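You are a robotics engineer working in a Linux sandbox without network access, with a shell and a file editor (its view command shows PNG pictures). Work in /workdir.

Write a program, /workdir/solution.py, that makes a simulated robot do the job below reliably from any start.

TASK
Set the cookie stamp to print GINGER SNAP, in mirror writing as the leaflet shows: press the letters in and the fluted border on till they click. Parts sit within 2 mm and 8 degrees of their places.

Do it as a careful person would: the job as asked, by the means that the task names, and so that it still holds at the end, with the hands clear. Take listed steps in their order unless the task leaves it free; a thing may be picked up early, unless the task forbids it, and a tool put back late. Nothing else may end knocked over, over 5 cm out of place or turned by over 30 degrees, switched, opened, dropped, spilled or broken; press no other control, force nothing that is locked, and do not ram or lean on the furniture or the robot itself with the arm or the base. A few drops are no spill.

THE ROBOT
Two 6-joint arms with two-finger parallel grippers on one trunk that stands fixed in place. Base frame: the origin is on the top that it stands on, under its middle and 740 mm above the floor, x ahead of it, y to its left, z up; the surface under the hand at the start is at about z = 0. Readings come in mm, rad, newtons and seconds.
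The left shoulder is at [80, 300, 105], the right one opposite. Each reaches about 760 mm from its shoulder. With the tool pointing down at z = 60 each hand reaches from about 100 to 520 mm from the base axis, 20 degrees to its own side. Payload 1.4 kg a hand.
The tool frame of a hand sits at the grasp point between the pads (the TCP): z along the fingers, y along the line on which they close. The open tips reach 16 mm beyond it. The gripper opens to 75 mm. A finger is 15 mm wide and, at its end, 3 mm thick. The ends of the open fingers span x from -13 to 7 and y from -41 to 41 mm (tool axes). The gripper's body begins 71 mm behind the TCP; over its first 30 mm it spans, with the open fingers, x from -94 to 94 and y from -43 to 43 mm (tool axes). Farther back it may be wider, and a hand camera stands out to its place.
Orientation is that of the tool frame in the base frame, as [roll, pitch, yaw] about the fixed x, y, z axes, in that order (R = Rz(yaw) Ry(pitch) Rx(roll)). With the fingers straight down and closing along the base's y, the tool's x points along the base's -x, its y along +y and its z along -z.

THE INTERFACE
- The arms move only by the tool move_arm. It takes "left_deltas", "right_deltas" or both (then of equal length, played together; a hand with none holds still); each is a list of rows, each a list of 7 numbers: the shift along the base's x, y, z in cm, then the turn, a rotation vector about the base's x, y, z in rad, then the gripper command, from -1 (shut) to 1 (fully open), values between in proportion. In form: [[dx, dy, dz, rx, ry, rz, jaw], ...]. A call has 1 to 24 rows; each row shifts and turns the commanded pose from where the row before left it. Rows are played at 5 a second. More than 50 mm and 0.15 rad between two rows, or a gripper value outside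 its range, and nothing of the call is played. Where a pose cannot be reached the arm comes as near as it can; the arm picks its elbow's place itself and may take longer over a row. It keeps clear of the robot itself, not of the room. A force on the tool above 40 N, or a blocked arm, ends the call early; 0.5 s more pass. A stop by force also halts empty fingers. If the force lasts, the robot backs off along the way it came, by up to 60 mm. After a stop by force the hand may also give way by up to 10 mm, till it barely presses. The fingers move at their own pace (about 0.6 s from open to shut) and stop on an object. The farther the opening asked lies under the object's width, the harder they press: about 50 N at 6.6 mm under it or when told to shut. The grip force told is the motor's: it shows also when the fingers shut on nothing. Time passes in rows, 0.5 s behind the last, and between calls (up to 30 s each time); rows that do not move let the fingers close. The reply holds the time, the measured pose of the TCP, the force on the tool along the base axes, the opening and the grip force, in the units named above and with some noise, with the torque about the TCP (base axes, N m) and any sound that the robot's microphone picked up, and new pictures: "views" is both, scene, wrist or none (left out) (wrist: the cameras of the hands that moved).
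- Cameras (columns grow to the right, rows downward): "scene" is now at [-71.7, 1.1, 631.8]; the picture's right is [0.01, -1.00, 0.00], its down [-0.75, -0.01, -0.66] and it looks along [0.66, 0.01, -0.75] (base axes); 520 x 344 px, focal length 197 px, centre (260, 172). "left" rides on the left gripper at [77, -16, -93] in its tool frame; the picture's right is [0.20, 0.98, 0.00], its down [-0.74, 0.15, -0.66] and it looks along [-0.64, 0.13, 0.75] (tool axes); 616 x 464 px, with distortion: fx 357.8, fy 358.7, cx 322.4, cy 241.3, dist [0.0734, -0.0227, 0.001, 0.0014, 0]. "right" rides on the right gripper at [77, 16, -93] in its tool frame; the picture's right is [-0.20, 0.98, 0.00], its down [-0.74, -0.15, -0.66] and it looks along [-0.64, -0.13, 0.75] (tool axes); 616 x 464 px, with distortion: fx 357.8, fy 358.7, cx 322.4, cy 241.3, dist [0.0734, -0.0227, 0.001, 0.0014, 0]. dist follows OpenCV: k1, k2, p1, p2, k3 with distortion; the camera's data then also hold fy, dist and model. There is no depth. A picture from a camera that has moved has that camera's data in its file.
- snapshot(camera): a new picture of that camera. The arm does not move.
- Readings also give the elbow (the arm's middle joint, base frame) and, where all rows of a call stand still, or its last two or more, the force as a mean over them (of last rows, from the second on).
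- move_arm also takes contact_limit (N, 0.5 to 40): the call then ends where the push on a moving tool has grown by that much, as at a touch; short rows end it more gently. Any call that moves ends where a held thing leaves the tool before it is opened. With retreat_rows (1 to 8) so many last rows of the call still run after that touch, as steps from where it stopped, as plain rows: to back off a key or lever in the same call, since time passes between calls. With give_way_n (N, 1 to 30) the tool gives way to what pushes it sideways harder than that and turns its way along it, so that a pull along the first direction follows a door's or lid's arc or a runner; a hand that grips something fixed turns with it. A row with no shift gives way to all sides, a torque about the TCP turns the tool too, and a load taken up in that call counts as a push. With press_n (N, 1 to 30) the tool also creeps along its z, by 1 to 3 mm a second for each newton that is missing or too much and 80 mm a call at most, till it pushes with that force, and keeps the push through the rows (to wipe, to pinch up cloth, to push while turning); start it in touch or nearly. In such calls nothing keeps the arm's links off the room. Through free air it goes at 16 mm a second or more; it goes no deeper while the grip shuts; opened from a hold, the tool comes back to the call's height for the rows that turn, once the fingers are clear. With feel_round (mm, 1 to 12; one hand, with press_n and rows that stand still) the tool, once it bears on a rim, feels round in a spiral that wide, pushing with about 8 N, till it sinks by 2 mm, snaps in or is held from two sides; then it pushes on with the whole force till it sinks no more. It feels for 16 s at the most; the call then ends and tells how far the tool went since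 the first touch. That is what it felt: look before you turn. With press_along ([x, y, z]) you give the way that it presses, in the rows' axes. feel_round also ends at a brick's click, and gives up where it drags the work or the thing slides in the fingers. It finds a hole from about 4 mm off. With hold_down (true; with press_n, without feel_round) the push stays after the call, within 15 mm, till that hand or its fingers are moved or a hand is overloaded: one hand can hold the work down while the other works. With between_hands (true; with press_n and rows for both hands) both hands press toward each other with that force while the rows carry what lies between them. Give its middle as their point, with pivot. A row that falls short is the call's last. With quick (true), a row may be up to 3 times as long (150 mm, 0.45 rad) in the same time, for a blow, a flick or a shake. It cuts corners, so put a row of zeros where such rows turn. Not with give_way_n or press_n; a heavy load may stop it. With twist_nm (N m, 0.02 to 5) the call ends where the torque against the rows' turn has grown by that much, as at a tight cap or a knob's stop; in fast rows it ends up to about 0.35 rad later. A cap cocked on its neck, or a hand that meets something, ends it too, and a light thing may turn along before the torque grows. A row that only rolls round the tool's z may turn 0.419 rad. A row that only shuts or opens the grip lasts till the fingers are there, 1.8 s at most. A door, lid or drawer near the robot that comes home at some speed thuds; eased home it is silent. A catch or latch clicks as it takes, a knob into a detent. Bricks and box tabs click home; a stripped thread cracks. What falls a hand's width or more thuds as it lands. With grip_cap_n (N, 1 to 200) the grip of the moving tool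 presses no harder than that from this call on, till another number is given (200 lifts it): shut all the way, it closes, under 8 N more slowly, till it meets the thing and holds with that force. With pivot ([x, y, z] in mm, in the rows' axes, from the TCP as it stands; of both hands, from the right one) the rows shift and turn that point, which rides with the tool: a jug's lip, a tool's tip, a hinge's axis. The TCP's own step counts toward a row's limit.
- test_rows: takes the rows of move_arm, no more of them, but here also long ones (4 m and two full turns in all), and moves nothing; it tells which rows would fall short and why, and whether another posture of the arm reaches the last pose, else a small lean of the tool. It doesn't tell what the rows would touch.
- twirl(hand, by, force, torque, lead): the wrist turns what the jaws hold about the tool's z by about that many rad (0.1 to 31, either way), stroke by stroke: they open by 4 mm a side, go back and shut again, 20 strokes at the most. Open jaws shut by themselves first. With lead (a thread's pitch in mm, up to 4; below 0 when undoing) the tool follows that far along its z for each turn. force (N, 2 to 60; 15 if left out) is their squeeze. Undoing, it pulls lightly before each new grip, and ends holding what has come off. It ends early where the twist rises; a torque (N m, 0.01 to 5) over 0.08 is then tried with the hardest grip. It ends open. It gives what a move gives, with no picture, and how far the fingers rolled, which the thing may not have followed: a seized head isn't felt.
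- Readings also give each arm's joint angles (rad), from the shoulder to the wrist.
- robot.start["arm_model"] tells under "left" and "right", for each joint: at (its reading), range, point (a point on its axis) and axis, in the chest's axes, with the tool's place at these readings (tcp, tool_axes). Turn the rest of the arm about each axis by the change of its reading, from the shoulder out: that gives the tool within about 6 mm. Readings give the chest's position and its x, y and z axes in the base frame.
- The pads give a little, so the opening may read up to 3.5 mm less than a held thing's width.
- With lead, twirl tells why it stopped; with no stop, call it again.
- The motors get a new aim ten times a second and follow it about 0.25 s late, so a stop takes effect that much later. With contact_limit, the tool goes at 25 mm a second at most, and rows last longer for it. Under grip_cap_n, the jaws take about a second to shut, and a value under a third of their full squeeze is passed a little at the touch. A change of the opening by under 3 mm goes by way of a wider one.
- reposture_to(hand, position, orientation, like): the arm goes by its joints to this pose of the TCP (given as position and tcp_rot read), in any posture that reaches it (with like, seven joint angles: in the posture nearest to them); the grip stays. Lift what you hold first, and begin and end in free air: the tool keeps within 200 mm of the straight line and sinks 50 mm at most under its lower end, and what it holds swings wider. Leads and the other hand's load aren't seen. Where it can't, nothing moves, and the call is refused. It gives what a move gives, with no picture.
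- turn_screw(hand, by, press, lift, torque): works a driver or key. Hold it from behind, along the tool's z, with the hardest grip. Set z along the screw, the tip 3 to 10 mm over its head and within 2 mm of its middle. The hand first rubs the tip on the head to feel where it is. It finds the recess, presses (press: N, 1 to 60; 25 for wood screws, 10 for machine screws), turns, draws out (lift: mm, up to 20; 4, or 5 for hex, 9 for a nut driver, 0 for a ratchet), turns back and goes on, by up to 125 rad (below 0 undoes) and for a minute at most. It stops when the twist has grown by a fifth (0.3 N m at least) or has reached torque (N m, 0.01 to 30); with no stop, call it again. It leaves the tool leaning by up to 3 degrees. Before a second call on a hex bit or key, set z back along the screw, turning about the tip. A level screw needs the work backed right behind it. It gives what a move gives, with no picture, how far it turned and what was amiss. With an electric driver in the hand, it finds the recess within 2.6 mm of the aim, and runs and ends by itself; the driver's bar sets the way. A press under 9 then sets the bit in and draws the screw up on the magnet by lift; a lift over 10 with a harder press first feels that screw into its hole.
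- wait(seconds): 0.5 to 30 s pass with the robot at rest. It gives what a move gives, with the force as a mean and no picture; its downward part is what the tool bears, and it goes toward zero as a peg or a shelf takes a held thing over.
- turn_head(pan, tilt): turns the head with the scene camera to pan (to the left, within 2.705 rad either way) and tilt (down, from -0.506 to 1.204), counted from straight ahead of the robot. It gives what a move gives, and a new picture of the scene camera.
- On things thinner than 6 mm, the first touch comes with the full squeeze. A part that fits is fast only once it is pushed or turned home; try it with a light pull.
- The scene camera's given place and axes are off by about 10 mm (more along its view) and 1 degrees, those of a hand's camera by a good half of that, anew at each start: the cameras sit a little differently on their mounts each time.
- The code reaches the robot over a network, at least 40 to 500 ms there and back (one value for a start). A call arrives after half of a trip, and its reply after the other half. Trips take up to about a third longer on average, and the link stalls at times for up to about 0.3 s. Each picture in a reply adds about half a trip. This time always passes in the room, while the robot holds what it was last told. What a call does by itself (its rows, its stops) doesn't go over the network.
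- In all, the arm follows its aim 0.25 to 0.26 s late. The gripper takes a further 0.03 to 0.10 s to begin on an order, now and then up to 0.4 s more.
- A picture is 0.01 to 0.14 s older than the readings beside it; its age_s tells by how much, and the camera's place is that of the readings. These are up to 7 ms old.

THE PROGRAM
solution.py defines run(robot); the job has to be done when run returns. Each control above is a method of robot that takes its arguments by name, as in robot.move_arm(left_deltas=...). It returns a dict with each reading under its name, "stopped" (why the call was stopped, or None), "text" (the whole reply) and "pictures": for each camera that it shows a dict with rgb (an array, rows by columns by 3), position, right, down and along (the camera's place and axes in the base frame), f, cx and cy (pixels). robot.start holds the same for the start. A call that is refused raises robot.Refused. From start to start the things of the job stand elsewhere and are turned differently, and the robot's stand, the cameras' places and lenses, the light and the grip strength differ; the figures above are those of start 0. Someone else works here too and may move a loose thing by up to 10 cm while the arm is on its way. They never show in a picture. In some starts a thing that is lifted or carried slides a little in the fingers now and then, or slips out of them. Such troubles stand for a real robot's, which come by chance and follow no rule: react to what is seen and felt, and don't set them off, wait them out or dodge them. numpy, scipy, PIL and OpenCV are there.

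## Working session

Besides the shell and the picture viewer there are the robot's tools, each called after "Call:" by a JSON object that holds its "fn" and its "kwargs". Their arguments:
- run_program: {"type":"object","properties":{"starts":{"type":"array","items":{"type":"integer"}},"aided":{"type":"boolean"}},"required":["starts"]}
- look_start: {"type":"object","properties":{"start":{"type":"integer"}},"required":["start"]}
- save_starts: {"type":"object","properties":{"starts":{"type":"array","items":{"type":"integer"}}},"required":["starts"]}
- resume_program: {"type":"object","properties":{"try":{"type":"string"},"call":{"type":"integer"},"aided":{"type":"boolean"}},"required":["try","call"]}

Start 0 reads:
clock: 0.0
left_position: [399.2, 296.5, 115.3]
left_tcp_rot: [-3.133, 0.007, -3.136]
left_contact_force: [-0.8, 0.2, 0.0]
left_ft_torque: [0.0, -0.01, 0.0]
left_grip_width: 75.0
left_gripper_force: 0.0
left_joint angles: [0.005, 0.428, 0.0, 1.34, 1.365, 1.562, 0.01]
left_elbow: [188.5, 297.4, 343.4]
right_position: [399.9, -296.8, 130.9]
right_tcp_rot: [3.133, 0.009, 3.133]
right_contact_force: [-0.6, 0.0, -0.1]
right_ft_torque: [-0.03, 0.02, 0.01]
right_grip_width: 75.3
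right_gripper_force: 0.0
right_joint angles: [0.003, 0.435, 0.0, 1.269, 1.429, 1.562, 0.012]
right_elbow: [191.9, -298.2, 344.6]
chest position: [-0.0, -0.0, 105.0]
chest axes: [[1.0, 0.0, 0.0], [0.0, 1.0, 0.0], [0.0, 0.0, 1.0]]
head pan, tilt: [0.012, 0.846]
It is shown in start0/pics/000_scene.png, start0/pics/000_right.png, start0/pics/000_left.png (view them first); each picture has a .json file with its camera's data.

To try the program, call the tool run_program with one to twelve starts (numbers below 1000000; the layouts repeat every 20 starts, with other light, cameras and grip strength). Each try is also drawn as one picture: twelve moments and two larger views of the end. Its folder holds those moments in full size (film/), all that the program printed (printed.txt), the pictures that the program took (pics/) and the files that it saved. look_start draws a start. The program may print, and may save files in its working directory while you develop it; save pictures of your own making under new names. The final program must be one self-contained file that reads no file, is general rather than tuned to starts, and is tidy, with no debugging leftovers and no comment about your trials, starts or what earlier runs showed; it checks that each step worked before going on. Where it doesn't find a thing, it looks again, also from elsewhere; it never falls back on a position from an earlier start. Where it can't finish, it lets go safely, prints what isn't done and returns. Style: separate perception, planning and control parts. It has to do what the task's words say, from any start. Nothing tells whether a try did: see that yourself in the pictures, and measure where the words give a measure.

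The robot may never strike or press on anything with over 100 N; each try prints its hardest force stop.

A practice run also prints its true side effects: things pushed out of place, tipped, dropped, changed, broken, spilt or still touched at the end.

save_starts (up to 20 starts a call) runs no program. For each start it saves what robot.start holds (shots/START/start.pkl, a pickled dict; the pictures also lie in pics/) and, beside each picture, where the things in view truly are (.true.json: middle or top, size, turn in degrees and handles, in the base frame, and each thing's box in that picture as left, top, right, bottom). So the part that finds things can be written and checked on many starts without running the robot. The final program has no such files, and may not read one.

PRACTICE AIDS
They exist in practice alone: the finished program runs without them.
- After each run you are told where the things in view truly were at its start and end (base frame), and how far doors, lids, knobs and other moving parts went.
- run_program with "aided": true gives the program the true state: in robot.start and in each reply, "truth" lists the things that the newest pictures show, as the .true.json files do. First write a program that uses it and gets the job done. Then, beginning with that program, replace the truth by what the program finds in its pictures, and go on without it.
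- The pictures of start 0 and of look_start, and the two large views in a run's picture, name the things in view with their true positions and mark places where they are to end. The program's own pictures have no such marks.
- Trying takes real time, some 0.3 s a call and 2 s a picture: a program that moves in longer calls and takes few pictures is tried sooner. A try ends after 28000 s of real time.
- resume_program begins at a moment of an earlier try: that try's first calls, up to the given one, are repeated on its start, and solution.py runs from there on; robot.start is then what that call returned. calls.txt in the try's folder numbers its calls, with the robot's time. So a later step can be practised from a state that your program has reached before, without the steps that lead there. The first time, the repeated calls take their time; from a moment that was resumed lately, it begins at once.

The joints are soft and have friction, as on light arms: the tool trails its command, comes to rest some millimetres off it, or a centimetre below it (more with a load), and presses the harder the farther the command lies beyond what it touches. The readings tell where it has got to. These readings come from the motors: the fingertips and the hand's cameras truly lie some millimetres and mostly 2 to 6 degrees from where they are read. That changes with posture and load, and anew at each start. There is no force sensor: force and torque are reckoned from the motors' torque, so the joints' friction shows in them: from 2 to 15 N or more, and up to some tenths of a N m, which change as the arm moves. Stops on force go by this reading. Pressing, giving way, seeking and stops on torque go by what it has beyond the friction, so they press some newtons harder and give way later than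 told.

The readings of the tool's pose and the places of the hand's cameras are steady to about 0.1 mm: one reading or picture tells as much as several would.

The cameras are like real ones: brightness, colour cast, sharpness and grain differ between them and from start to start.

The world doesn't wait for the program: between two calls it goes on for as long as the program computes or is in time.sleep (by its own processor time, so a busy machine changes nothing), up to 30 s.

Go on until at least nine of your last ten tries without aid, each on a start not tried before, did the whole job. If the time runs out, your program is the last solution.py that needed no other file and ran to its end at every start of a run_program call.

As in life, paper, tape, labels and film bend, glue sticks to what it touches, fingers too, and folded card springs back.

```bash
cd /workdir; ls -laR . | head -50; cat start0/pics/*.json; nproc; free -g; python3 -c "import sys, numpy, scipy, cv2, PIL; print(sys.version, numpy.__version__, scipy.__version__, cv2.__version__, PIL.__version__)"
```

```text
.:
total 16
drwxr-xr-x  4 agent agent 4096 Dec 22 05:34 .
drwxr-xr-x 22 root  root  4096 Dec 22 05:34 ..
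drwxr-xr-x  2 agent agent 4096 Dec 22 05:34 pics
drwxr-xr-x  3 agent agent 4096 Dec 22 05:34 start0

./pics:
total 8
drwxr-xr-x 2 agent agent 4096 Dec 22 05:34 .
drwxr-xr-x 4 agent agent 4096 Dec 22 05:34 ..

./start0:
total 12
drwxr-xr-x 3 agent agent 4096 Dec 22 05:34 .
drwxr-xr-x 4 agent agent 4096 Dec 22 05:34 ..
drwxr-xr-x 2 agent agent 4096 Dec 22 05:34 pics

./start0/pics:
total 964
drwxr-xr-x 2 agent agent   4096 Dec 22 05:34 .
drwxr-xr-x 3 agent agent   4096 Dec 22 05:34 ..
-rw-r--r-- 1 agent agent    273 Jan  1  1970 000_left.json
-rw-r--r-- 1 agent agent 359980 Jan  1  1970 000_left.png
-rw-r--r-- 1 agent agent    273 Jan  1  1970 000_right.json
-rw-r--r-- 1 agent agent 316473 Jan  1  1970 000_right.png
-rw-r--r-- 1 agent agent    192 Jan  1  1970 000_scene.json
-rw-r--r-- 1 agent agent 282730 Jan  1  1970 000_scene.png
{"position": [322.2, 281.0, 208.5], "right": [-0.2101, 0.9776, -0.0086], "down": [0.7326, 0.1633, 0.6607], "along": [0.6474, 0.1325, -0.7506], "f": 357.8, "cx": 322.4, "cy": 241.3, "fy": 358.7, "dist": [0.0734, -0.0227, 0.001, 0.0014, 0], "model": "radial", "age_s": 0.033}{"position": [322.0, -280.5, 223.9], "right": [0.2095, 0.9777, 0.0112], "down": [0.7324, -0.1644, 0.6608], "along": [0.6479, -0.1302, -0.7505], "f": 357.8, "cx": 322.4, "cy": 241.3, "fy": 358.7, "dist": [0.0734, -0.0227, 0.001, 0.0014, 0], "model": "radial", "age_s": 0.03}{"position": [-71.7, 1.1, 631.8], "right": [0.0121, -0.9999, 0.0], "down": [-0.7493, -0.0091, -0.6622], "along": [0.6621, 0.008, -0.7493], "f": 196.8, "cx": 260.0, "cy": 172.0, "age_s": 0.018}2
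               total        used        free      shared  buff/cache   available
Mem:               3           0           3           0           0           3
Swap:              0           0           0
3.13.15 (main, Aug  5 2026, 12:25:43) [GCC 15.3.0] 2.3.5 1.16.1 4.12.0 12.3.0
```

View /workdir/start0/pics/000_scene.png

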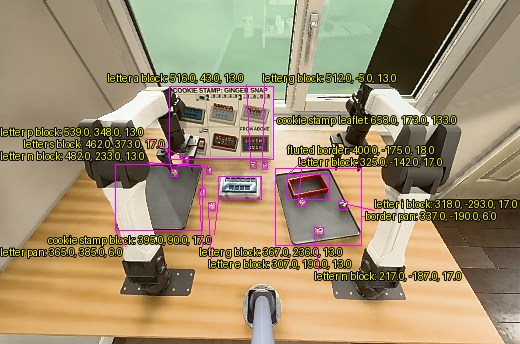

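View /workdir/start0/pics/000_right.png

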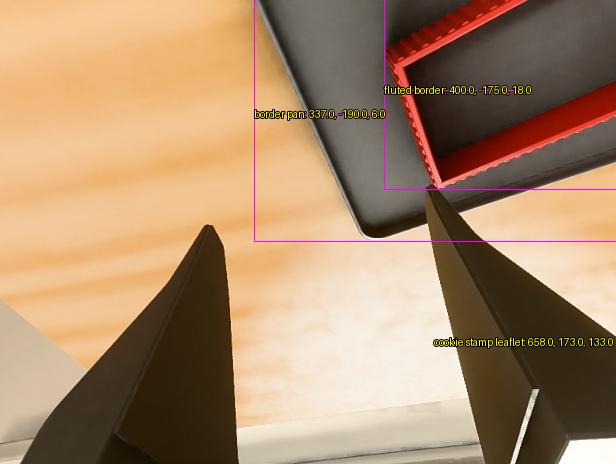

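View /workdir/start0/pics/000_left.png

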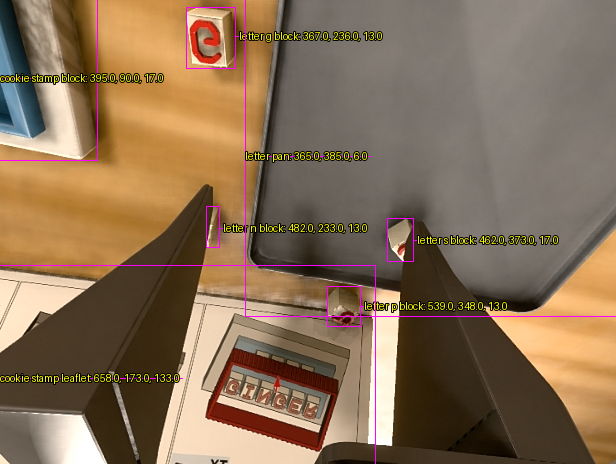

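Call:
{"fn": "save_starts", "kwargs": {"starts": [0,1,2,3,4,5,6,7,8,9,10,11,12,13,14,15,16,17,18,19]}}

```text
shots/0: start.pkl, pics/000_scene.true.json, pics/000_right.true.json, pics/000_left.true.json
shots/1: start.pkl, pics/000_scene.true.json, pics/000_right.true.json, pics/000_left.true.json
shots/2: start.pkl, pics/000_scene.true.json, pics/000_right.true.json, pics/000_left.true.json
shots/3: start.pkl, pics/000_scene.true.json, pics/000_right.true.json, pics/000_left.true.json
shots/4: start.pkl, pics/000_scene.true.json, pics/000_right.true.json, pics/000_left.true.json
shots/5: start.pkl, pics/000_scene.true.json, pics/000_right.true.json, pics/000_left.true.json
shots/6: start.pkl, pics/000_scene.true.json, pics/000_right.true.json, pics/000_left.true.json
shots/7: start.pkl, pics/000_scene.true.json, pics/000_right.true.json, pics/000_left.true.json
shots/8: start.pkl, pics/000_scene.true.json, pics/000_right.true.json, pics/000_left.true.json
shots/9: start.pkl, pics/000_scene.true.json, pics/000_right.true.json, pics/000_left.true.json
shots/10: start.pkl, pics/000_scene.true.json, pics/000_right.true.json, pics/000_left.true.json
shots/11: start.pkl, pics/000_scene.true.json, pics/000_right.true.json, pics/000_left.true.json
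shots/12: start.pkl, pics/000_scene.true.json, pics/000_right.true.json, pics/000_left.true.json
shots/13: start.pkl, pics/000_scene.true.json, pics/000_right.true.json, pics/000_left.true.json
shots/14: start.pkl, pics/000_scene.true.json, pics/000_right.true.json, pics/000_left.true.json
shots/15: start.pkl, pics/000_scene.true.json, pics/000_right.true.json, pics/000_left.true.json
shots/16: start.pkl, pics/000_scene.true.json, pics/000_right.true.json, pics/000_left.true.json
shots/17: start.pkl, pics/000_scene.true.json, pics/000_right.true.json, pics/000_left.true.json
shots/18: start.pkl, pics/000_scene.true.json, pics/000_right.true.json, pics/000_left.true.json
shots/19: start.pkl, pics/000_scene.true.json, pics/000_right.true.json, pics/000_left.true.json
```

Call:
{"fn": "look_start", "kwargs": {"start": 1}}

```text
clock: 0.0
left_position: [399.9, 296.9, 130.2]
left_tcp_rot: [-3.135, 0.009, -3.135]
left_contact_force: [-0.2, -0.2, -0.3]
left_ft_torque: [-0.03, -0.02, 0.01]
left_grip_width: 74.8
left_gripper_force: 0.1
left_joint angles: [0.005, 0.433, 0.0, 1.274, 1.426, 1.564, 0.01]
left_elbow: [190.1, 300.0, 343.7]
right_position: [399.9, -296.5, 130.7]
right_tcp_rot: [3.133, 0.007, 3.133]
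right_contact_force: [-0.6, -0.3, 0.1]
right_ft_torque: [0.03, -0.01, -0.03]
right_grip_width: 74.9
right_gripper_force: 0.1
right_joint angles: [0.003, 0.435, 0.0, 1.271, 1.429, 1.562, 0.014]
right_elbow: [192.5, -297.6, 344.2]
chest position: [0.1, 0.0, 104.9]
chest axes: [[1.0, 0.0, 0.0], [0.0, 1.0, 0.0], [0.0, 0.0, 1.0]]
head pan, tilt: [0.019, 1.019]
pictures: runs/002_start1/pics/000_scene.png, runs/002_start1/pics/000_right.png, runs/002_start1/pics/000_left.png
```

```bash
cd /workdir; cat shots/0/pics/000_scene.true.json; echo; python3 -c "
import pickle
d=pickle.load(open('shots/0/start.pkl','rb'))
for k,v in d.items():
    if k=='pictures':
        for c,p in v.items():
            print(c,{a:(b.shape if a=='rgb' else b) for a,b in p.items()})
    else: print(repr(k),':',v)
"
```

```text
{"time_s": 0.0, "things": [{"name": "cookie stamp block", "centre": [395.0, 90.0, 17.0], "size": [160.0, 100.0, 34.0], "yaw": -90.0, "tilt": 0, "foot_top_z": [0.0, 34.0], "box": [218, 176, 261, 199]}, {"name": "letter g block", "centre": [367.0, 236.0, 13.0], "size": [16.0, 20.0, 26.0], "yaw": -83.0, "tilt": 0, "foot_top_z": [0.0, 26.0], "box": [199, 188, 205, 196]}, {"name": "letter i block", "centre": [318.0, -293.0, 17.0], "size": [16.0, 20.0, 26.0], "yaw": 42.0, "tilt": 0, "foot_top_z": [4.0, 30.0], "box": [338, 201, 347, 209]}, {"name": "letter n block", "centre": [482.0, 233.0, 13.0], "size": [16.0, 20.0, 26.0], "yaw": -96.0, "tilt": 0, "foot_top_z": [0.0, 26.0], "box": [206, 167, 211, 174]}, {"name": "letter g block", "centre": [512.0, -5.0, 13.0], "size": [16.0, 20.0, 26.0], "yaw": 21.0, "tilt": 0, "foot_top_z": [0.0, 26.0], "box": [262, 162, 267, 169]}, {"name": "letter e block", "centre": [307.0, 190.0, 13.0], "size": [16.0, 20.0, 26.0], "yaw": 29.0, "tilt": 0, "foot_top_z":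 [0.0, 26.0], "box": [208, 202, 215, 210]}, {"name": "letter r block", "centre": [325.0, -142.0, 17.0], "size": [16.0, 20.0, 26.0], "yaw": -141.0, "tilt": 0, "foot_top_z": [4.0, 30.0], "box": [298, 199, 305, 207]}, {"name": "letter s block", "centre": [462.0, 373.0, 17.0], "size": [16.0, 20.0, 26.0], "yaw": 142.0, "tilt": 0, "foot_top_z": [4.0, 30.0], "box": [171, 169, 177, 176]}, {"name": "letter n block", "centre": [217.0, -187.0, 17.0], "size": [16.0, 20.0, 26.0], "yaw": 14.0, "tilt": 0, "foot_top_z": [4.0, 30.0], "box": [314, 227, 323, 235]}, {"name": "letter a block", "centre": [516.0, 43.0, 13.0], "size": [16.0, 20.0, 26.0], "yaw": 37.0, "tilt": 0, "foot_top_z": [0.0, 26.0], "box": [250, 161, 256, 168]}, {"name": "letter p block", "centre": [539.0, 348.0, 13.0], "size": [16.0, 20.0, 26.0], "yaw": -19.0, "tilt": 0, "foot_top_z": [0.0, 26.0], "box": [182, 156, 188, 163]}, {"name": "fluted border", "centre": [400.0, -175.0, 18.0], "size": [140.0, 78.0, 28.0], "yaw": -77.0, "tilt": 0, "foot_top_z": [4.0, 32.0], "box": [287, 174, 329, 199]}, {"name": "letter pan", "centre": [365.0, 385.0, 6.0], "size": [240.0, 300.0, 12.0], "yaw": -90.0, "tilt": 0, "foot_top_z": [0.0, 12.0], "box": [115, 164, 202, 230]}, {"name": "border pan", "centre": [337.0, -190.0, 6.0], "size": [240.0, 300.0, 12.0], "yaw": -81.0, "tilt": 0, "foot_top_z": [0.0, 12.0], "box": [275, 168, 361, 245]}, {"name": "cookie stamp leaflet", "centre": [658.0, 173.0, 133.0], "size": [420.0, 193.0, 265.0], "yaw": -89.0, "tilt": 0, "foot_top_z": [0.0, 265.0], "box": [169, 86, 273, 159]}]}
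'stopped' : None
'text' : clock: 0.0
left_position: [399.2, 296.5, 115.3]
left_tcp_rot: [-3.133, 0.007, -3.136]
left_contact_force: [-0.8, 0.2, 0.0]
left_ft_torque: [0.0, -0.01, 0.0]
left_grip_width: 75.0
left_gripper_force: 0.0
left_joint angles: [0.005, 0.428, 0.0, 1.34, 1.365, 1.562, 0.01]
left_elbow: [188.5, 297.4, 343.4]
right_position: [399.9, -296.8, 130.9]
right_tcp_rot: [3.133, 0.009, 3.133]
right_contact_force: [-0.6, 0.0, -0.1]
right_ft_torque: [-0.03, 0.02, 0.01]
right_grip_width: 75.3
right_gripper_force: 0.0
right_joint angles: [0.003, 0.435, 0.0, 1.269, 1.429, 1.562, 0.012]
right_elbow: [191.9, -298.2, 344.6]
chest position: [-0.0, -0.0, 105.0]
chest axes: [[1.0, 0.0, 0.0], [0.0, 1.0, 0.0], [0.0, 0.0, 1.0]]
head pan, tilt: [0.012, 0.846]
'clock' : 0.0
'left_position' : [399.2, 296.5, 115.3]
'left_tcp_rot' : [-3.133, 0.007, -3.136]
'left_contact_force' : [-0.8, 0.2, 0.0]
'left_ft_torque' : [0.0, -0.01, 0.0]
'left_grip_width' : 75.0
'left_gripper_force' : 0.0
'left_joint angles' : [0.005, 0.428, 0.0, 1.34, 1.365, 1.562, 0.01]
'left_elbow' : [188.5, 297.4, 343.4]
'right_position' : [399.9, -296.8, 130.9]
'right_tcp_rot' : [3.133, 0.009, 3.133]
'right_contact_force' : [-0.6, 0.0, -0.1]
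'right_ft_torque' : [-0.03, 0.02, 0.01]
'right_grip_width' : 75.3
'right_gripper_force' : 0.0
'right_joint angles' : [0.003, 0.435, 0.0, 1.269, 1.429, 1.562, 0.012]
'right_elbow' : [191.9, -298.2, 344.6]
'chest position' : [-0.0, -0.0, 105.0]
'chest axes' : [[1.0, 0.0, 0.0], [0.0, 1.0, 0.0], [0.0, 0.0, 1.0]]
'head pan, tilt' : [0.012, 0.846]
scene {'position': array([-71.7,   1.1, 631.8]), 'right': array([ 0.0121, -0.9999,  0.    ]), 'down': array([-0.7493, -0.0091, -0.6622]), 'along': array([ 0.6621,  0.008 , -0.7493]), 'f': 196.8, 'cx': 260.0, 'cy': 172.0, 'age_s': 0.018, 'rgb': (344, 520, 3)}
right {'position': array([ 322. , -280.5,  223.9]), 'right': array([0.2095, 0.9777, 0.0112]), 'down': array([ 0.7324, -0.1644,  0.6608]), 'along': array([ 0.6479, -0.1302, -0.7505]), 'f': 357.8, 'cx': 322.4, 'cy': 241.3, 'fy': 358.7, 'dist': array([ 0.0734, -0.0227,  0.001 ,  0.0014,  0.    ]), 'model': 'radial', 'age_s': 0.03, 'rgb': (464, 616, 3)}
left {'position': array([322.2, 281. , 208.5]), 'right': array([-0.2101,  0.9776, -0.0086]), 'down': array([0.7326, 0.1633, 0.6607]), 'along': array([ 0.6474,  0.1325, -0.7506]), 'f': 357.8, 'cx': 322.4, 'cy': 241.3, 'fy': 358.7, 'dist': array([ 0.0734, -0.0227,  0.001 ,  0.0014,  0.    ]), 'model': 'radial', 'age_s': 0.033, 'rgb': (464, 616, 3)}
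'arm_model' : {'left': {'at': [0.00471, 0.42778, 0.0, 1.34094, 1.36537, 1.56224, 0.01082], 'range': [[-2.58309, 3.01942], [-1.53589, 2.05949], [0.0, 0.0], [0.03491, 3.05433], [-1.53589, 1.53589], [0.03491, 3.10669], [-2.05949, 2.05949]], 'point': [[60.0, 300.0, -40.9], [80.0, 299.9, 0.0], [80.0, 299.9, 0.0], [189.5, 299.4, 240.2], [441.5, 298.2, 250.9], [481.6, 298.0, 177.2], [442.4, 297.9, 141.6]], 'axis': [[0.0, 0.0, -1.0], [0.0047, 1.0, 0.0], [0.0, 0.0, 0.0], [0.0047, 1.0, 0.0], [0.0047, 1.0, 0.0], [1.0, -0.0047, 0.0075], [-0.0074, 0.0087, 0.9999]], 'slides': [False, False, False, False, False, False, False], 'tcp': [399.3, 296.5, 10.3], 'tool_axes': [[-1.0, -0.0061, -0.0074], [-0.006, 0.9999, -0.0087], [0.0074, -0.0087, -0.9999]]}, 'right': {'at': [0.00401, 0.43441, 0.0, 1.26973, 1.42942, 1.56224, 0.01257], 'range': [[-2.58309, 3.01942], [-1.53589, 2.05949], [0.0, 0.0], [0.03491, 3.05433], [-1.53589, 1.53589], [0.03491, 3.10669], [-2.05949, 2.05949]], 'point': [[60.0, -300.0, -40.9], [80.0, -299.9, 0.0], [80.0, -299.9, 0.0], [191.1, -299.4, 239.5], [441.9, -298.4, 266.4], [482.0, -298.3, 192.7], [442.8, -298.1, 157.1]], 'axis': [[0.0, 0.0, 1.0], [-0.0041, 1.0, 0.0], [0.0, 0.0, 0.0], [-0.0041, 1.0, 0.0], [-0.0041, 1.0, 0.0], [-1.0, -0.0041, -0.008], [0.008, 0.0085, -0.9999]], 'slides': [False, False, False, False, False, False, False], 'tcp': [399.8, -296.6, 25.8], 'tool_axes': [[-0.9999, 0.0084, -0.0079], [0.0084, 0.9999, 0.0086], [0.008, 0.0085, -0.9999]]}}
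```

View /workdir/runs/002_start1/pics/000_scene.png

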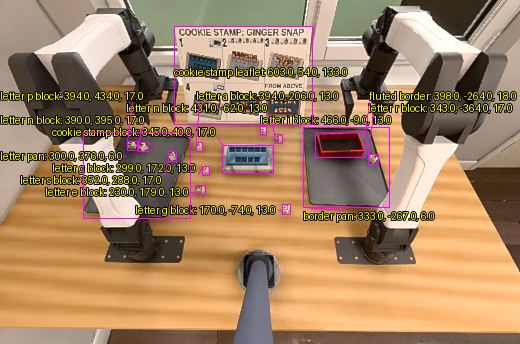

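```bash
cd /workdir; python3 -c "
import json,pickle
for s in range(20):
    t=json.load(open(f'shots/{s}/pics/000_scene.true.json'))['things']
    d=pickle.load(open(f'shots/{s}/start.pkl','rb'))
    print('---',s,d['head pan, tilt'],d['left_position'],d['right_position'],d['pictures']['scene']['position'],d['pictures']['scene']['f'],d['pictures']['left']['f'],d['pictures']['right']['f'])
    print('  '+'; '.join('%s %d,%d,%d y%d%s'%(x['name'].replace('letter ','').replace(' block','').replace('cookie ',''),*x['centre'],x['yaw'],'' if x['tilt']==0 else ' TILT%s'%x['tilt']) for x in t))
    print('  ',set((x['name'].split()[-1],tuple(x['size'])) for x in t))
"
```

```text
--- 0 [0.012, 0.846] [399.2, 296.5, 115.3] [399.9, -296.8, 130.9] [-71.7   1.1 631.8] 196.8 357.8 357.8
  stamp 395,90,17 y-90; g 367,236,13 y-83; i 318,-293,17 y42; n 482,233,13 y-96; g 512,-5,13 y21; e 307,190,13 y29; r 325,-142,17 y-141; s 462,373,17 y142; n 217,-187,17 y14; a 516,43,13 y37; p 539,348,13 y-19; fluted border 400,-175,18 y-77; pan 365,385,6 y-90; border pan 337,-190,6 y-81; stamp leaflet 658,173,133 y-89
   {('block', (16.0, 20.0, 26.0)), ('border', (140.0, 78.0, 28.0)), ('pan', (240.0, 300.0, 12.0)), ('leaflet', (420.0, 193.0, 265.0)), ('block', (160.0, 100.0, 34.0))}
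--- 1 [0.019, 1.019] [399.9, 296.9, 130.2] [399.9, -296.5, 130.7] [-83.6   1.4 617.6] 226.2 357.8 357.8
  stamp 345,40,17 y-90; g 299,172,13 y89; i 466,-9,13 y-100; n 390,395,17 y-140; g 170,-74,13 y-111; e 230,179,13 y-12; r 343,-364,17 y-50; s 352,288,17 y-68; n 431,-62,13 y-39; a 394,206,13 y-86; p 394,434,17 y-173; fluted border 398,-264,18 y-87; border pan 333,-267,6 y-91; pan 300,376,6 y-94; stamp leaflet 603,54,133 y-90
   {('block', (16.0, 20.0, 26.0)), ('border', (140.0, 78.0, 28.0)), ('pan', (240.0, 300.0, 12.0)), ('leaflet', (420.0, 193.0, 265.0)), ('block', (160.0, 100.0, 34.0))}
--- 2 [0.066, 1.052] [399.6, 296.1, 133.3] [399.2, -297.0, 130.8] [-86.4   4.9 615.1] 262.9 357.8 357.8
  stamp 345,90,17 y-90; g 427,404,17 y139; i 187,-253,17 y-102; n 319,227,13 y-76; g 241,-161,17 y-46; e 430,147,13 y-84; r 381,-44,13 y79; s 179,121,13 y89; n 118,-92,13 y-95; a 339,291,17 y47; p 433,30,13 y-179; fluted border 380,-200,18 y-86; border pan 315,-205,6 y-90; pan 300,391,6 y-90; stamp leaflet 587,110,133 y-91
   {('block', (16.0, 20.0, 26.0)), ('border', (140.0, 78.0, 28.0)), ('pan', (240.0, 300.0, 12.0)), ('leaflet', (420.0, 193.0, 265.0)), ('block', (160.0, 100.0, 34.0))}
--- 3 [0.052, 0.934] [399.8, 296.9, 129.1] [399.6, -297.3, 130.6] [-77.5   4.3 624.4] 270.3 357.8 357.8
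  stamp 425,51,17 y-91; g 499,214,8 y-86 TILT90; i 322,-226,17 y-83; n 423,438,17 y42; g 264,-232,17 y142; e 408,385,17 y71; r 543,-142,13 y11; s 216,185,13 y12; n 422,-335,17 y90; a 477,454,17 y37; p 391,203,13 y-73; fluted border 401,-241,18 y-82; pan 360,362,6 y-89; border pan 337,-251,6 y-86; stamp leaflet 654,165,133 y-94
   {('block', (16.0, 20.0, 26.0)), ('border', (140.0, 78.0, 28.0)), ('pan', (240.0, 300.0, 12.0)), ('leaflet', (420.0, 193.0, 265.0)), ('block', (160.0, 100.0, 34.0))}
--- 4 [0.117, 1.045] [399.7, 296.9, 113.2] [399.2, -296.9, 130.7] [-86.1   8.7 615.6] 220.4 357.8 357.8
  stamp 395,90,17 y-90; g 431,388,17 y57; i 328,-274,17 y-89; n 441,242,13 y128; g 111,-90,13 y167; e 508,250,13 y-72; r 243,-17,13 y161; s 394,459,17 y50; n 546,-212,13 y7; a 462,496,17 y-87; p 267,147,13 y104; fluted border 462,-214,18 y82; border pan 365,-205,6 y-90; pan 351,410,6 y-86; stamp leaflet 657,75,133 y-89
   {('block', (16.0, 20.0, 26.0)), ('border', (140.0, 78.0, 28.0)), ('pan', (240.0, 300.0, 12.0)), ('leaflet', (420.0, 193.0, 265.0)), ('block', (160.0, 100.0, 34.0))}
--- 5 [-0.241, 0.944] [399.0, 296.4, 121.4] [399.6, -296.6, 130.3] [-80.6 -19.5 623.5] 235.3 357.8 357.8
  stamp 345,-110,17 y-90; g 298,6,13 y-14; i 382,-247,13 y25; n 429,295,17 y11; e 197,-27,13 y114; r 221,-335,17 y-162; s 457,-117,13 y126; n 156,-496,17 y49; a 489,144,13 y89; p 408,200,17 y179; fluted border 337,-411,18 y83; pan 305,219,6 y-94; border pan 290,-426,6 y-100; stamp leaflet 596,-130,133 y-90
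   {('block', (16.0, 20.0, 26.0)), ('border', (140.0, 78.0, 28.0)), ('pan', (240.0, 300.0, 12.0)), ('leaflet', (420.0, 193.0, 265.0)), ('block', (160.0, 100.0, 34.0))}
--- 6 [0.148, 0.813] [399.3, 296.2, 124.9] [399.6, -296.8, 130.5] [-70.6  13.3 634.9] 198.5 357.8 357.8
  stamp 395,90,17 y-90; g 416,238,13 y-35; i 337,-193,17 y-86; n 449,288,17 y10; g 210,8,13 y-100; e 559,320,13 y-138; r 228,-178,17 y-81; s 382,449,17 y171; n 482,117,13 y152; a 176,156,13 y123; p 472,340,17 y160; fluted border 421,-207,18 y-88; border pan 355,-210,6 y-92; pan 345,395,6 y-91; stamp leaflet 656,81,133 y-90
   {('block', (16.0, 20.0, 26.0)), ('border', (140.0, 78.0, 28.0)), ('pan', (240.0, 300.0, 12.0)), ('leaflet', (420.0, 193.0, 265.0)), ('block', (160.0, 100.0, 34.0))}
--- 7 [-0.005, 0.874] [399.4, 296.1, 130.2] [399.4, -296.4, 130.5] [-7.340e+01 -5.000e-01  6.294e+02] 205.3 357.8 357.8
  stamp 345,40,17 y-90; g 337,395,17 y174; n 395,375,17 y139; g 446,-124,13 y29; e 207,98,13 y29; r 225,-190,17 y44; s 331,350,17 y-8; n 474,53,13 y52; a 405,425,17 y-59; p 432,79,13 y26; fluted border 363,-254,18 y9; border pan 329,-295,6 y-95; pan 293,324,6 y-92; stamp leaflet 607,20,133 y-89
   {('block', (16.0, 20.0, 26.0)), ('border', (140.0, 78.0, 28.0)), ('pan', (240.0, 300.0, 12.0)), ('leaflet', (420.0, 193.0, 265.0)), ('block', (160.0, 100.0, 34.0))}
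--- 8 [-0.098, 0.962] [399.2, 296.7, 130.4] [399.7, -297.0, 130.6] [-79.8  -7.9 622. ] 263.5 357.8 357.8
  stamp 371,-1,17 y-87; g 375,292,17 y-15; i 417,-113,13 y-114; n 395,155,13 y-124; g 163,-311,17 y-97; e 485,162,13 y-145; s 389,359,17 y-54; n 466,-42,13 y-99; a 408,401,17 y27; p 284,110,13 y139; fluted border 319,-290,18 y99; pan 315,305,6 y-90; border pan 298,-327,6 y-96; stamp leaflet 619,18,133 y-91
   {('block', (16.0, 20.0, 26.0)), ('border', (140.0, 78.0, 28.0)), ('pan', (240.0, 300.0, 12.0)), ('leaflet', (420.0, 193.0, 265.0)), ('block', (160.0, 100.0, 34.0))}
--- 9 [-0.01, 1.093] [399.8, 297.1, 132.4] [399.5, -297.5, 130.8] [-89.4  -0.7 612.2] 212.2 357.8 357.8
  stamp 345,-10,17 y-90; g 389,377,17 y121; i 487,-215,13 y125; n 250,106,13 y-120; e 376,333,17 y-107; r 248,-270,17 y41; s 448,270,17 y-5; n 95,-159,13 y113; a 462,-26,13 y-21; p 485,177,13 y-129; fluted border 367,-306,18 y-87; pan 315,285,6 y-90; border pan 302,-310,6 y-91; stamp leaflet 619,-25,133 y-89
   {('block', (16.0, 20.0, 26.0)), ('border', (140.0, 78.0, 28.0)), ('pan', (240.0, 300.0, 12.0)), ('leaflet', (420.0, 193.0, 265.0)), ('block', (160.0, 100.0, 34.0))}
--- 10 [0.201, 1.031] [399.2, 296.6, 120.7] [399.7, -297.1, 130.7] [-86.   15.1 616.7] 216.3 357.8 357.8
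  stamp 345,90,17 y-90; g 459,204,13 y88; i 345,-58,13 y-67; n 339,383,17 y44; g 138,-118,13 y-170; e 452,432,17 y-42; r 480,25,13 y-118; s 435,384,17 y114; n 383,-100,17 y-62; a 395,283,17 y82; p 255,209,13 y-167; fluted border 380,-200,18 y-86; pan 317,390,6 y-91; border pan 315,-205,6 y-90; stamp leaflet 610,87,133 y-89
   {('block', (16.0, 20.0, 26.0)), ('border', (140.0, 78.0, 28.0)), ('pan', (240.0, 300.0, 12.0)), ('leaflet', (420.0, 193.0, 265.0)), ('block', (160.0, 100.0, 34.0))}
--- 11 [-0.23, 1.052] [400.1, 296.9, 110.7] [398.0, -297.1, 131.8] [-88.1 -16.9 615.1] 217.2 357.8 357.8
  stamp 345,-110,17 y-90; g 384,39,13 y91; i 122,-447,13 y-119; n 462,-12,13 y72; e 425,211,17 y66; r 474,-90,13 y-66; s 380,204,17 y-89; n 235,-356,17 y158; a 340,124,17 y-157; p 150,17,13 y-106; fluted border 376,-455,18 y-177; pan 318,205,6 y-90; border pan 337,-414,6 y-87; stamp leaflet 611,-113,133 y-89
   {('block', (16.0, 20.0, 26.0)), ('border', (140.0, 78.0, 28.0)), ('pan', (240.0, 300.0, 12.0)), ('leaflet', (420.0, 193.0, 265.0)), ('block', (160.0, 100.0, 34.0))}
--- 12 [-0.269, 0.841] [399.1, 296.5, 129.8] [399.6, -296.9, 130.9] [-74.5 -23.6 632.4] 229.0 357.8 357.8
  stamp 376,-94,17 y-90; g 376,256,17 y-46; i 170,-253,13 y155; n 484,17,13 y31; e 495,80,13 y-153; r 488,-234,13 y-117; s 280,3,13 y18; n 426,-222,13 y-116; a 375,208,17 y-113; p 463,-27,13 y22; fluted border 393,-453,18 y-92; pan 315,185,6 y-90; border pan 328,-451,6 y-96; stamp leaflet 621,-114,133 y-90
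   {('block', (16.0, 20.0, 26.0)), ('border', (140.0, 78.0, 28.0)), ('pan', (240.0, 300.0, 12.0)), ('leaflet', (420.0, 193.0, 265.0)), ('block', (160.0, 100.0, 34.0))}
--- 13 [0.178, 0.977] [398.9, 296.2, 123.3] [399.8, -296.8, 130.7] [-81.9  14.2 620.8] 267.7 357.8 357.8
  stamp 345,140,17 y-90; i 184,-170,17 y73; n 422,285,13 y-174; g 237,-60,17 y58; e 453,143,13 y159; r 408,18,13 y114; s 432,438,17 y109; n 437,65,13 y133; a 442,529,17 y81; p 410,343,17 y-178; fluted border 315,-189,18 y-103; pan 315,435,6 y-90; border pan 315,-155,6 y-90; stamp leaflet 592,140,133 y-87
   {('block', (16.0, 20.0, 26.0)), ('border', (140.0, 78.0, 28.0)), ('pan', (240.0, 300.0, 12.0)), ('leaflet', (420.0, 193.0, 265.0)), ('block', (160.0, 100.0, 34.0))}
--- 14 [-0.03, 1.056] [399.4, 296.8, 130.0] [399.8, -297.3, 130.5] [-86.5  -2.2 614.8] 201.0 357.8 357.8
  stamp 345,-10,17 y-90; g 219,58,13 y-175; i 196,-296,17 y114; n 324,386,17 y124; g 302,-262,17 y-4; e 509,271,13 y-62; r 247,-365,17 y-54; s 353,114,13 y64; n 433,-133,13 y-125; a 465,-23,13 y-169; p 417,225,17 y100; fluted border 370,-286,18 y-83; border pan 305,-294,6 y-87; pan 304,297,6 y-89; stamp leaflet 593,-62,133 y-91
   {('block', (16.0, 20.0, 26.0)), ('border', (140.0, 78.0, 28.0)), ('pan', (240.0, 300.0, 12.0)), ('leaflet', (420.0, 193.0, 265.0)), ('block', (160.0, 100.0, 34.0))}
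--- 15 [0.033, 0.88] [400.0, 296.3, 137.2] [399.9, -296.6, 130.2] [-73.7   2.8 629. ] 258.6 357.8 357.8
  stamp 395,40,17 y-90; g 482,156,13 y-45; i 555,-129,14 y116 TILT61; n 395,243,17 y-106; g 322,-252,17 y157; e 379,171,13 y124; r 470,-153,17 y-174; s 444,446,17 y78; n 391,-357,17 y124; a 453,318,17 y63; p 475,265,17 y154; fluted border 442,-254,18 y-85; border pan 377,-260,6 y-89; pan 357,342,6 y-90; stamp leaflet 664,28,133 y-90
   {('block', (16.0, 20.0, 26.0)), ('border', (140.0, 78.0, 28.0)), ('pan', (240.0, 300.0, 12.0)), ('leaflet', (420.0, 193.0, 265.0)), ('block', (160.0, 100.0, 34.0))}
--- 16 [-0.429, 1.005] [399.8, 296.6, 130.4] [399.4, -296.9, 130.8] [-89.5 -32.2 618.7] 226.5 357.8 357.8
  stamp 395,-160,17 y-90; g 534,172,8 y-176 TILT90; n 400,239,17 y-69; g 235,-513,17 y-53; e 390,56,17 y160; r 220,-244,13 y100; s 392,134,17 y6; n 161,-534,13 y-143; a 467,246,17 y-41; p 244,-119,13 y103; fluted border 432,-472,18 y-90; pan 355,135,6 y-85; border pan 367,-473,6 y-94; stamp leaflet 656,-239,133 y-94
   {('block', (16.0, 20.0, 26.0)), ('border', (140.0, 78.0, 28.0)), ('pan', (240.0, 300.0, 12.0)), ('leaflet', (420.0, 193.0, 265.0)), ('block', (160.0, 100.0, 34.0))}
--- 17 [-0.211, 1.045] [399.6, 296.7, 129.9] [400.0, -297.0, 131.0] [-83.5 -16.4 609. ] 200.7 357.8 357.8
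  stamp 395,40,17 y-90; g 445,326,17 y90; i 105,-173,13 y-94; n 216,162,13 y-52; g 451,-82,13 y-21; e 489,363,17 y-105; r 240,-177,17 y4; s 433,150,13 y168; n 330,-242,17 y-100; a 504,116,13 y-64; p 506,49,13 y-145; fluted border 435,-255,18 y-87; border pan 370,-259,6 y-91; pan 356,360,6 y-88; stamp leaflet 653,-10,133 y-94
   {('block', (16.0, 20.0, 26.0)), ('border', (140.0, 78.0, 28.0)), ('pan', (240.0, 300.0, 12.0)), ('leaflet', (420.0, 193.0, 265.0)), ('block', (160.0, 100.0, 34.0))}
--- 18 [-0.009, 1.126] [399.3, 296.5, 125.0] [399.5, -296.9, 130.9] [-9.220e+01 -6.000e-01  6.099e+02] 207.9 357.8 357.8
  stamp 395,-60,17 y-90; g 429,155,17 y62; i 260,-355,17 y-67; n 539,285,13 y-122; g 482,-91,13 y-38; e 476,0,13 y160; s 477,110,13 y-3; n 236,-289,17 y86; a 242,59,13 y-57; p 509,169,17 y-71; fluted border 425,-382,18 y-111; pan 360,238,6 y-80; border pan 363,-360,6 y-90; stamp leaflet 662,-63,133 y-88
   {('block', (16.0, 20.0, 26.0)), ('border', (140.0, 78.0, 28.0)), ('pan', (240.0, 300.0, 12.0)), ('leaflet', (420.0, 193.0, 265.0)), ('block', (160.0, 100.0, 34.0))}
--- 19 [0.208, 0.888] [399.6, 296.1, 114.6] [399.5, -296.3, 130.7] [-76.2  17.7 628.2] 200.8 357.8 357.8
  stamp 345,140,17 y-90; i 351,-65,17 y33; n 541,370,13 y2; g 198,-127,17 y77; e 368,287,13 y-118; r 188,-209,17 y-38; s 430,204,13 y164; n 404,7,13 y97; a 588,386,13 y152; p 383,350,17 y-163; fluted border 385,-168,18 y-91; border pan 320,-167,6 y-95; pan 315,435,6 y-90; stamp leaflet 605,29,133 y-91
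   {('block', (16.0, 20.0, 26.0)), ('border', (140.0, 78.0, 28.0)), ('pan', (240.0, 300.0, 12.0)), ('leaflet', (420.0, 193.0, 265.0)), ('block', (160.0, 100.0, 34.0))}
```

```bash
cd /workdir; mkdir -p tmp; python3 -c "
import pickle,cv2,numpy as np
ims=[pickle.load(open(f'shots/{s}/start.pkl','rb'))['pictures']['scene']['rgb'] for s in range(20)]
for k in range(2):
    g=np.vstack([np.hstack(ims[k*9+r*3:k*9+r*3+3]) for r in range(3)])
    cv2.imwrite(f'tmp/scenes{k}.png',g[:,:,::-1])
im=ims[1][20:230,80:400]
cv2.imwrite('tmp/s1.png',cv2.resize(im,None,fx=4,fy=4,interpolation=cv2.INTER_CUBIC)[:,:,::-1])
"
```

```text
(no output)
```

View /workdir/tmp/scenes0.png

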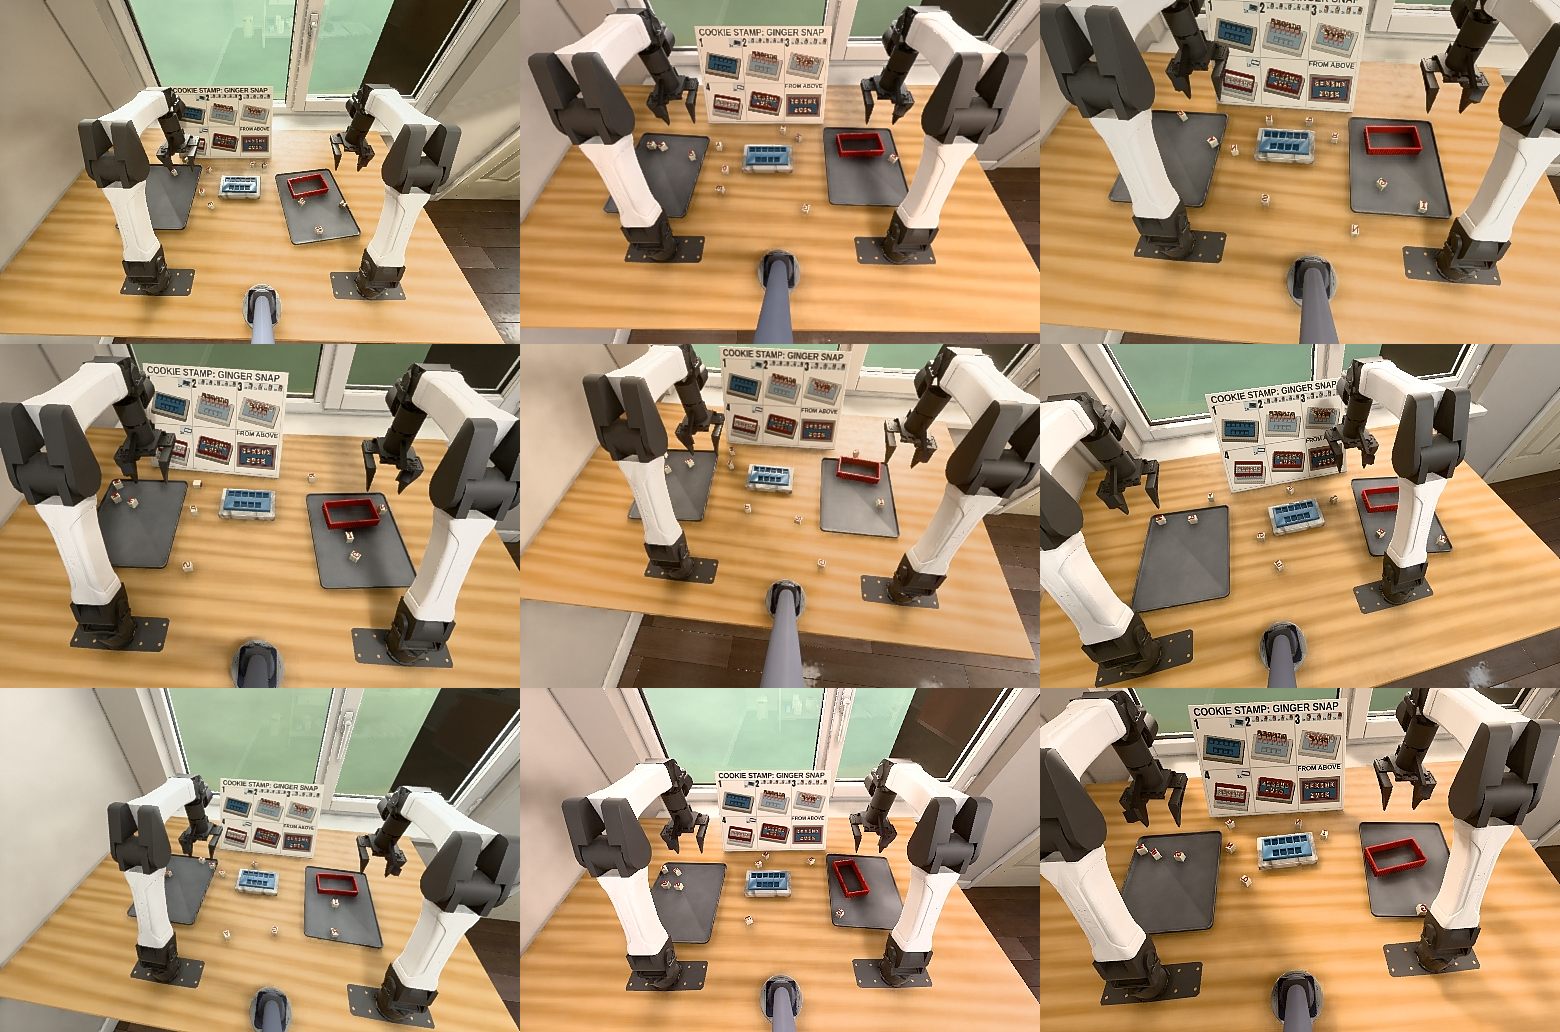

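View /workdir/tmp/s1.png

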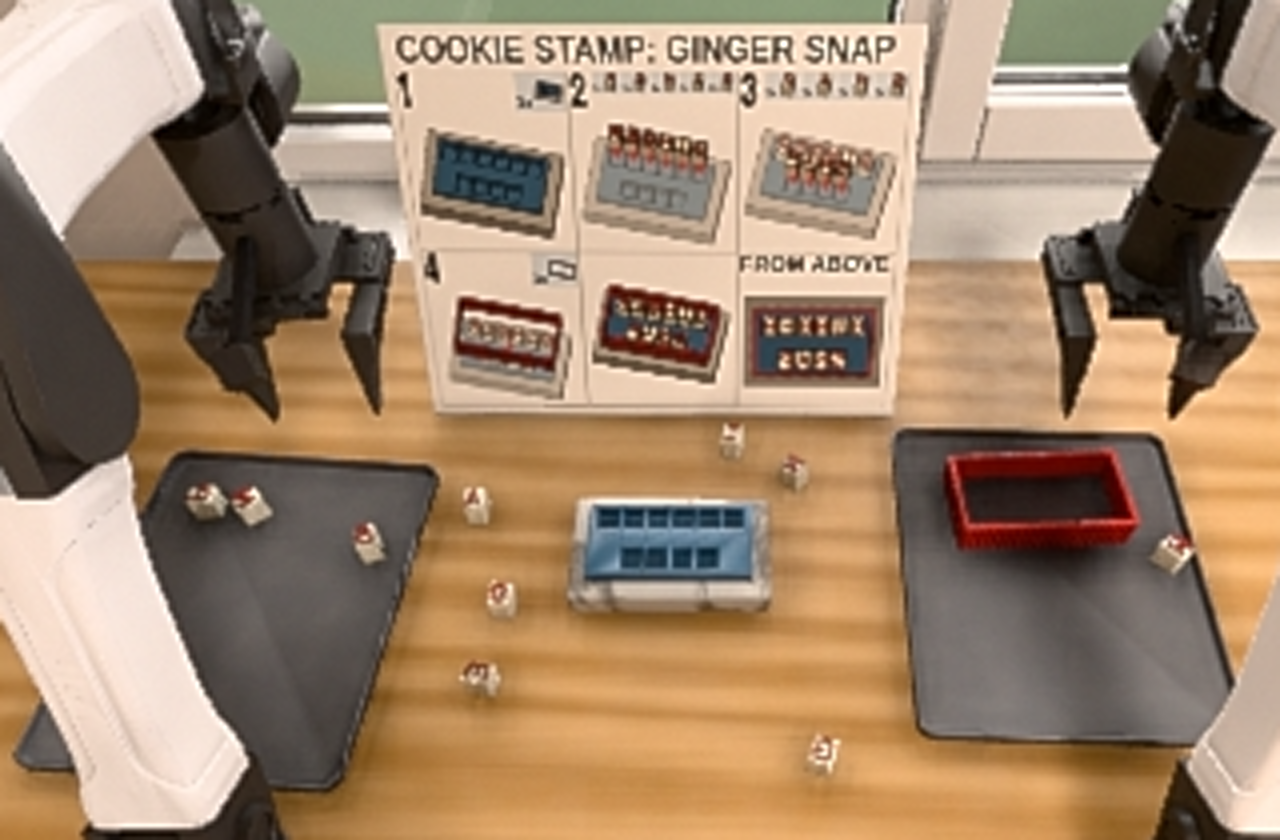

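```bash
cd /workdir; cat > solution.py <<'EOF'
import numpy as np, pickle, time
from scipy.spatial.transform import Rotation as Rot

def rpy(a): return Rot.from_euler('xyz', a).as_matrix()
def Rz(d): return Rot.from_euler('z', d, degrees=True).as_matrix()
def Ry(d): return Rot.from_euler('y', d, degrees=True).as_matrix()
DOWN = np.diag([-1., 1, -1])
CAM = {'left': np.array([77, -16, -93.]), 'right': np.array([77, 16, -93.])}
ALONG = {'left': np.array([-.64, .13, .75]), 'right': np.array([-.64, -.13, .75])}
LOG = []
class Arm:
    def __init__(s, robot, h):
        s.r, s.h = robot, h
        s.p = np.array(robot.start[h + '_position']); s.R = rpy(robot.start[h + '_tcp_rot']); s.jaw = 1
    def go(s, p, R, views='none', step=40, **kw):
        d = np.array(p, float) - s.p; w = Rot.from_matrix(R @ s.R.T).as_rotvec()
        n = int(max(1, np.ceil(np.linalg.norm(d) / step), np.ceil(np.linalg.norm(w) / .14)))
        rows = [list(d / n / 10) + list(w / n) + [s.jaw]] * n + [[0] * 6 + [s.jaw]] * 2
        while rows:
            k = dict(kw)
            if len(rows) <= 24 and views != 'none': k['views'] = views
            o = s.r.move_arm(**{s.h + '_deltas': rows[:24]}, **k); rows = rows[24:]
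        s.p, s.R = np.array(p, float), R
        e = Rot.from_matrix(rpy(o[s.h + '_tcp_rot']) @ R.T).as_rotvec()
        print(s.h, 'cmd', np.round(p, 1), 'err', np.round(o[s.h + '_position'] - s.p, 1), np.round(np.degrees(e), 1), o['stopped'], o[s.h + '_contact_force'], o[s.h+'_joint angles'], o['clock'])
        LOG.append((s.h, s.p, s.R, o))
        return o
    def look(s, target, dist, R):
        c = np.array(target) - dist * (R @ ALONG[s.h])
        return s.go(c - R @ CAM[s.h], R, 'wrist')

def run(robot):
    T = {}
    for t in robot.start['truth']: T.setdefault(t['name'], t)
    print(robot.start['truth'])
    L, Rr = Arm(robot, 'left'), Arm(robot, 'right')
    o = L.go([380, 250, 200], DOWN, 'both')
    print(o['text']); print(o.keys())
    lf = np.array(T['cookie stamp leaflet']['centre'])
    for dy, z in [(130, 190), (0, 190), (-130, 190), (-130, 80), (0, 80), (130, 80)]:
        L.look([lf[0] - 40, lf[1] + dy, z], 200, Rz(-15) @ Ry(-25) @ DOWN)
    L.go([350, 150, 200], DOWN)
    st = np.array(T['cookie stamp block']['centre']) + [0, 0, 17]
    L.look(st, 220, Rz(-10) @ Ry(30) @ DOWN)
    L.look(st, 170, Rz(-10) @ DOWN)
    L.look(st, 170, Rz(-90) @ DOWN)
    L.look(st, 220, Rz(-90) @ Ry(30) @ DOWN)
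    L.look(st, 170, Rz(-50) @ Ry(15) @ DOWN)
    L.go([350, 250, 200], DOWN)
    for n in ['letter a block', 'letter g block', 'letter e block', 'letter s block', 'letter p block']:
        c = np.array(T[n]['centre']) + [0, 0, 13]
        L.look(c, 160, DOWN)
    L.go([350, 300, 200], DOWN)
    b = np.array(T['fluted border']['centre'])
    Rr.look(b, 220, Ry(30) @ DOWN)
    Rr.look(b, 190, DOWN)
    Rr.look(b, 190, Rz(90) @ DOWN)
    pickle.dump(LOG, open('log.pkl', 'wb'))
EOF
```

```text
(no output)
```

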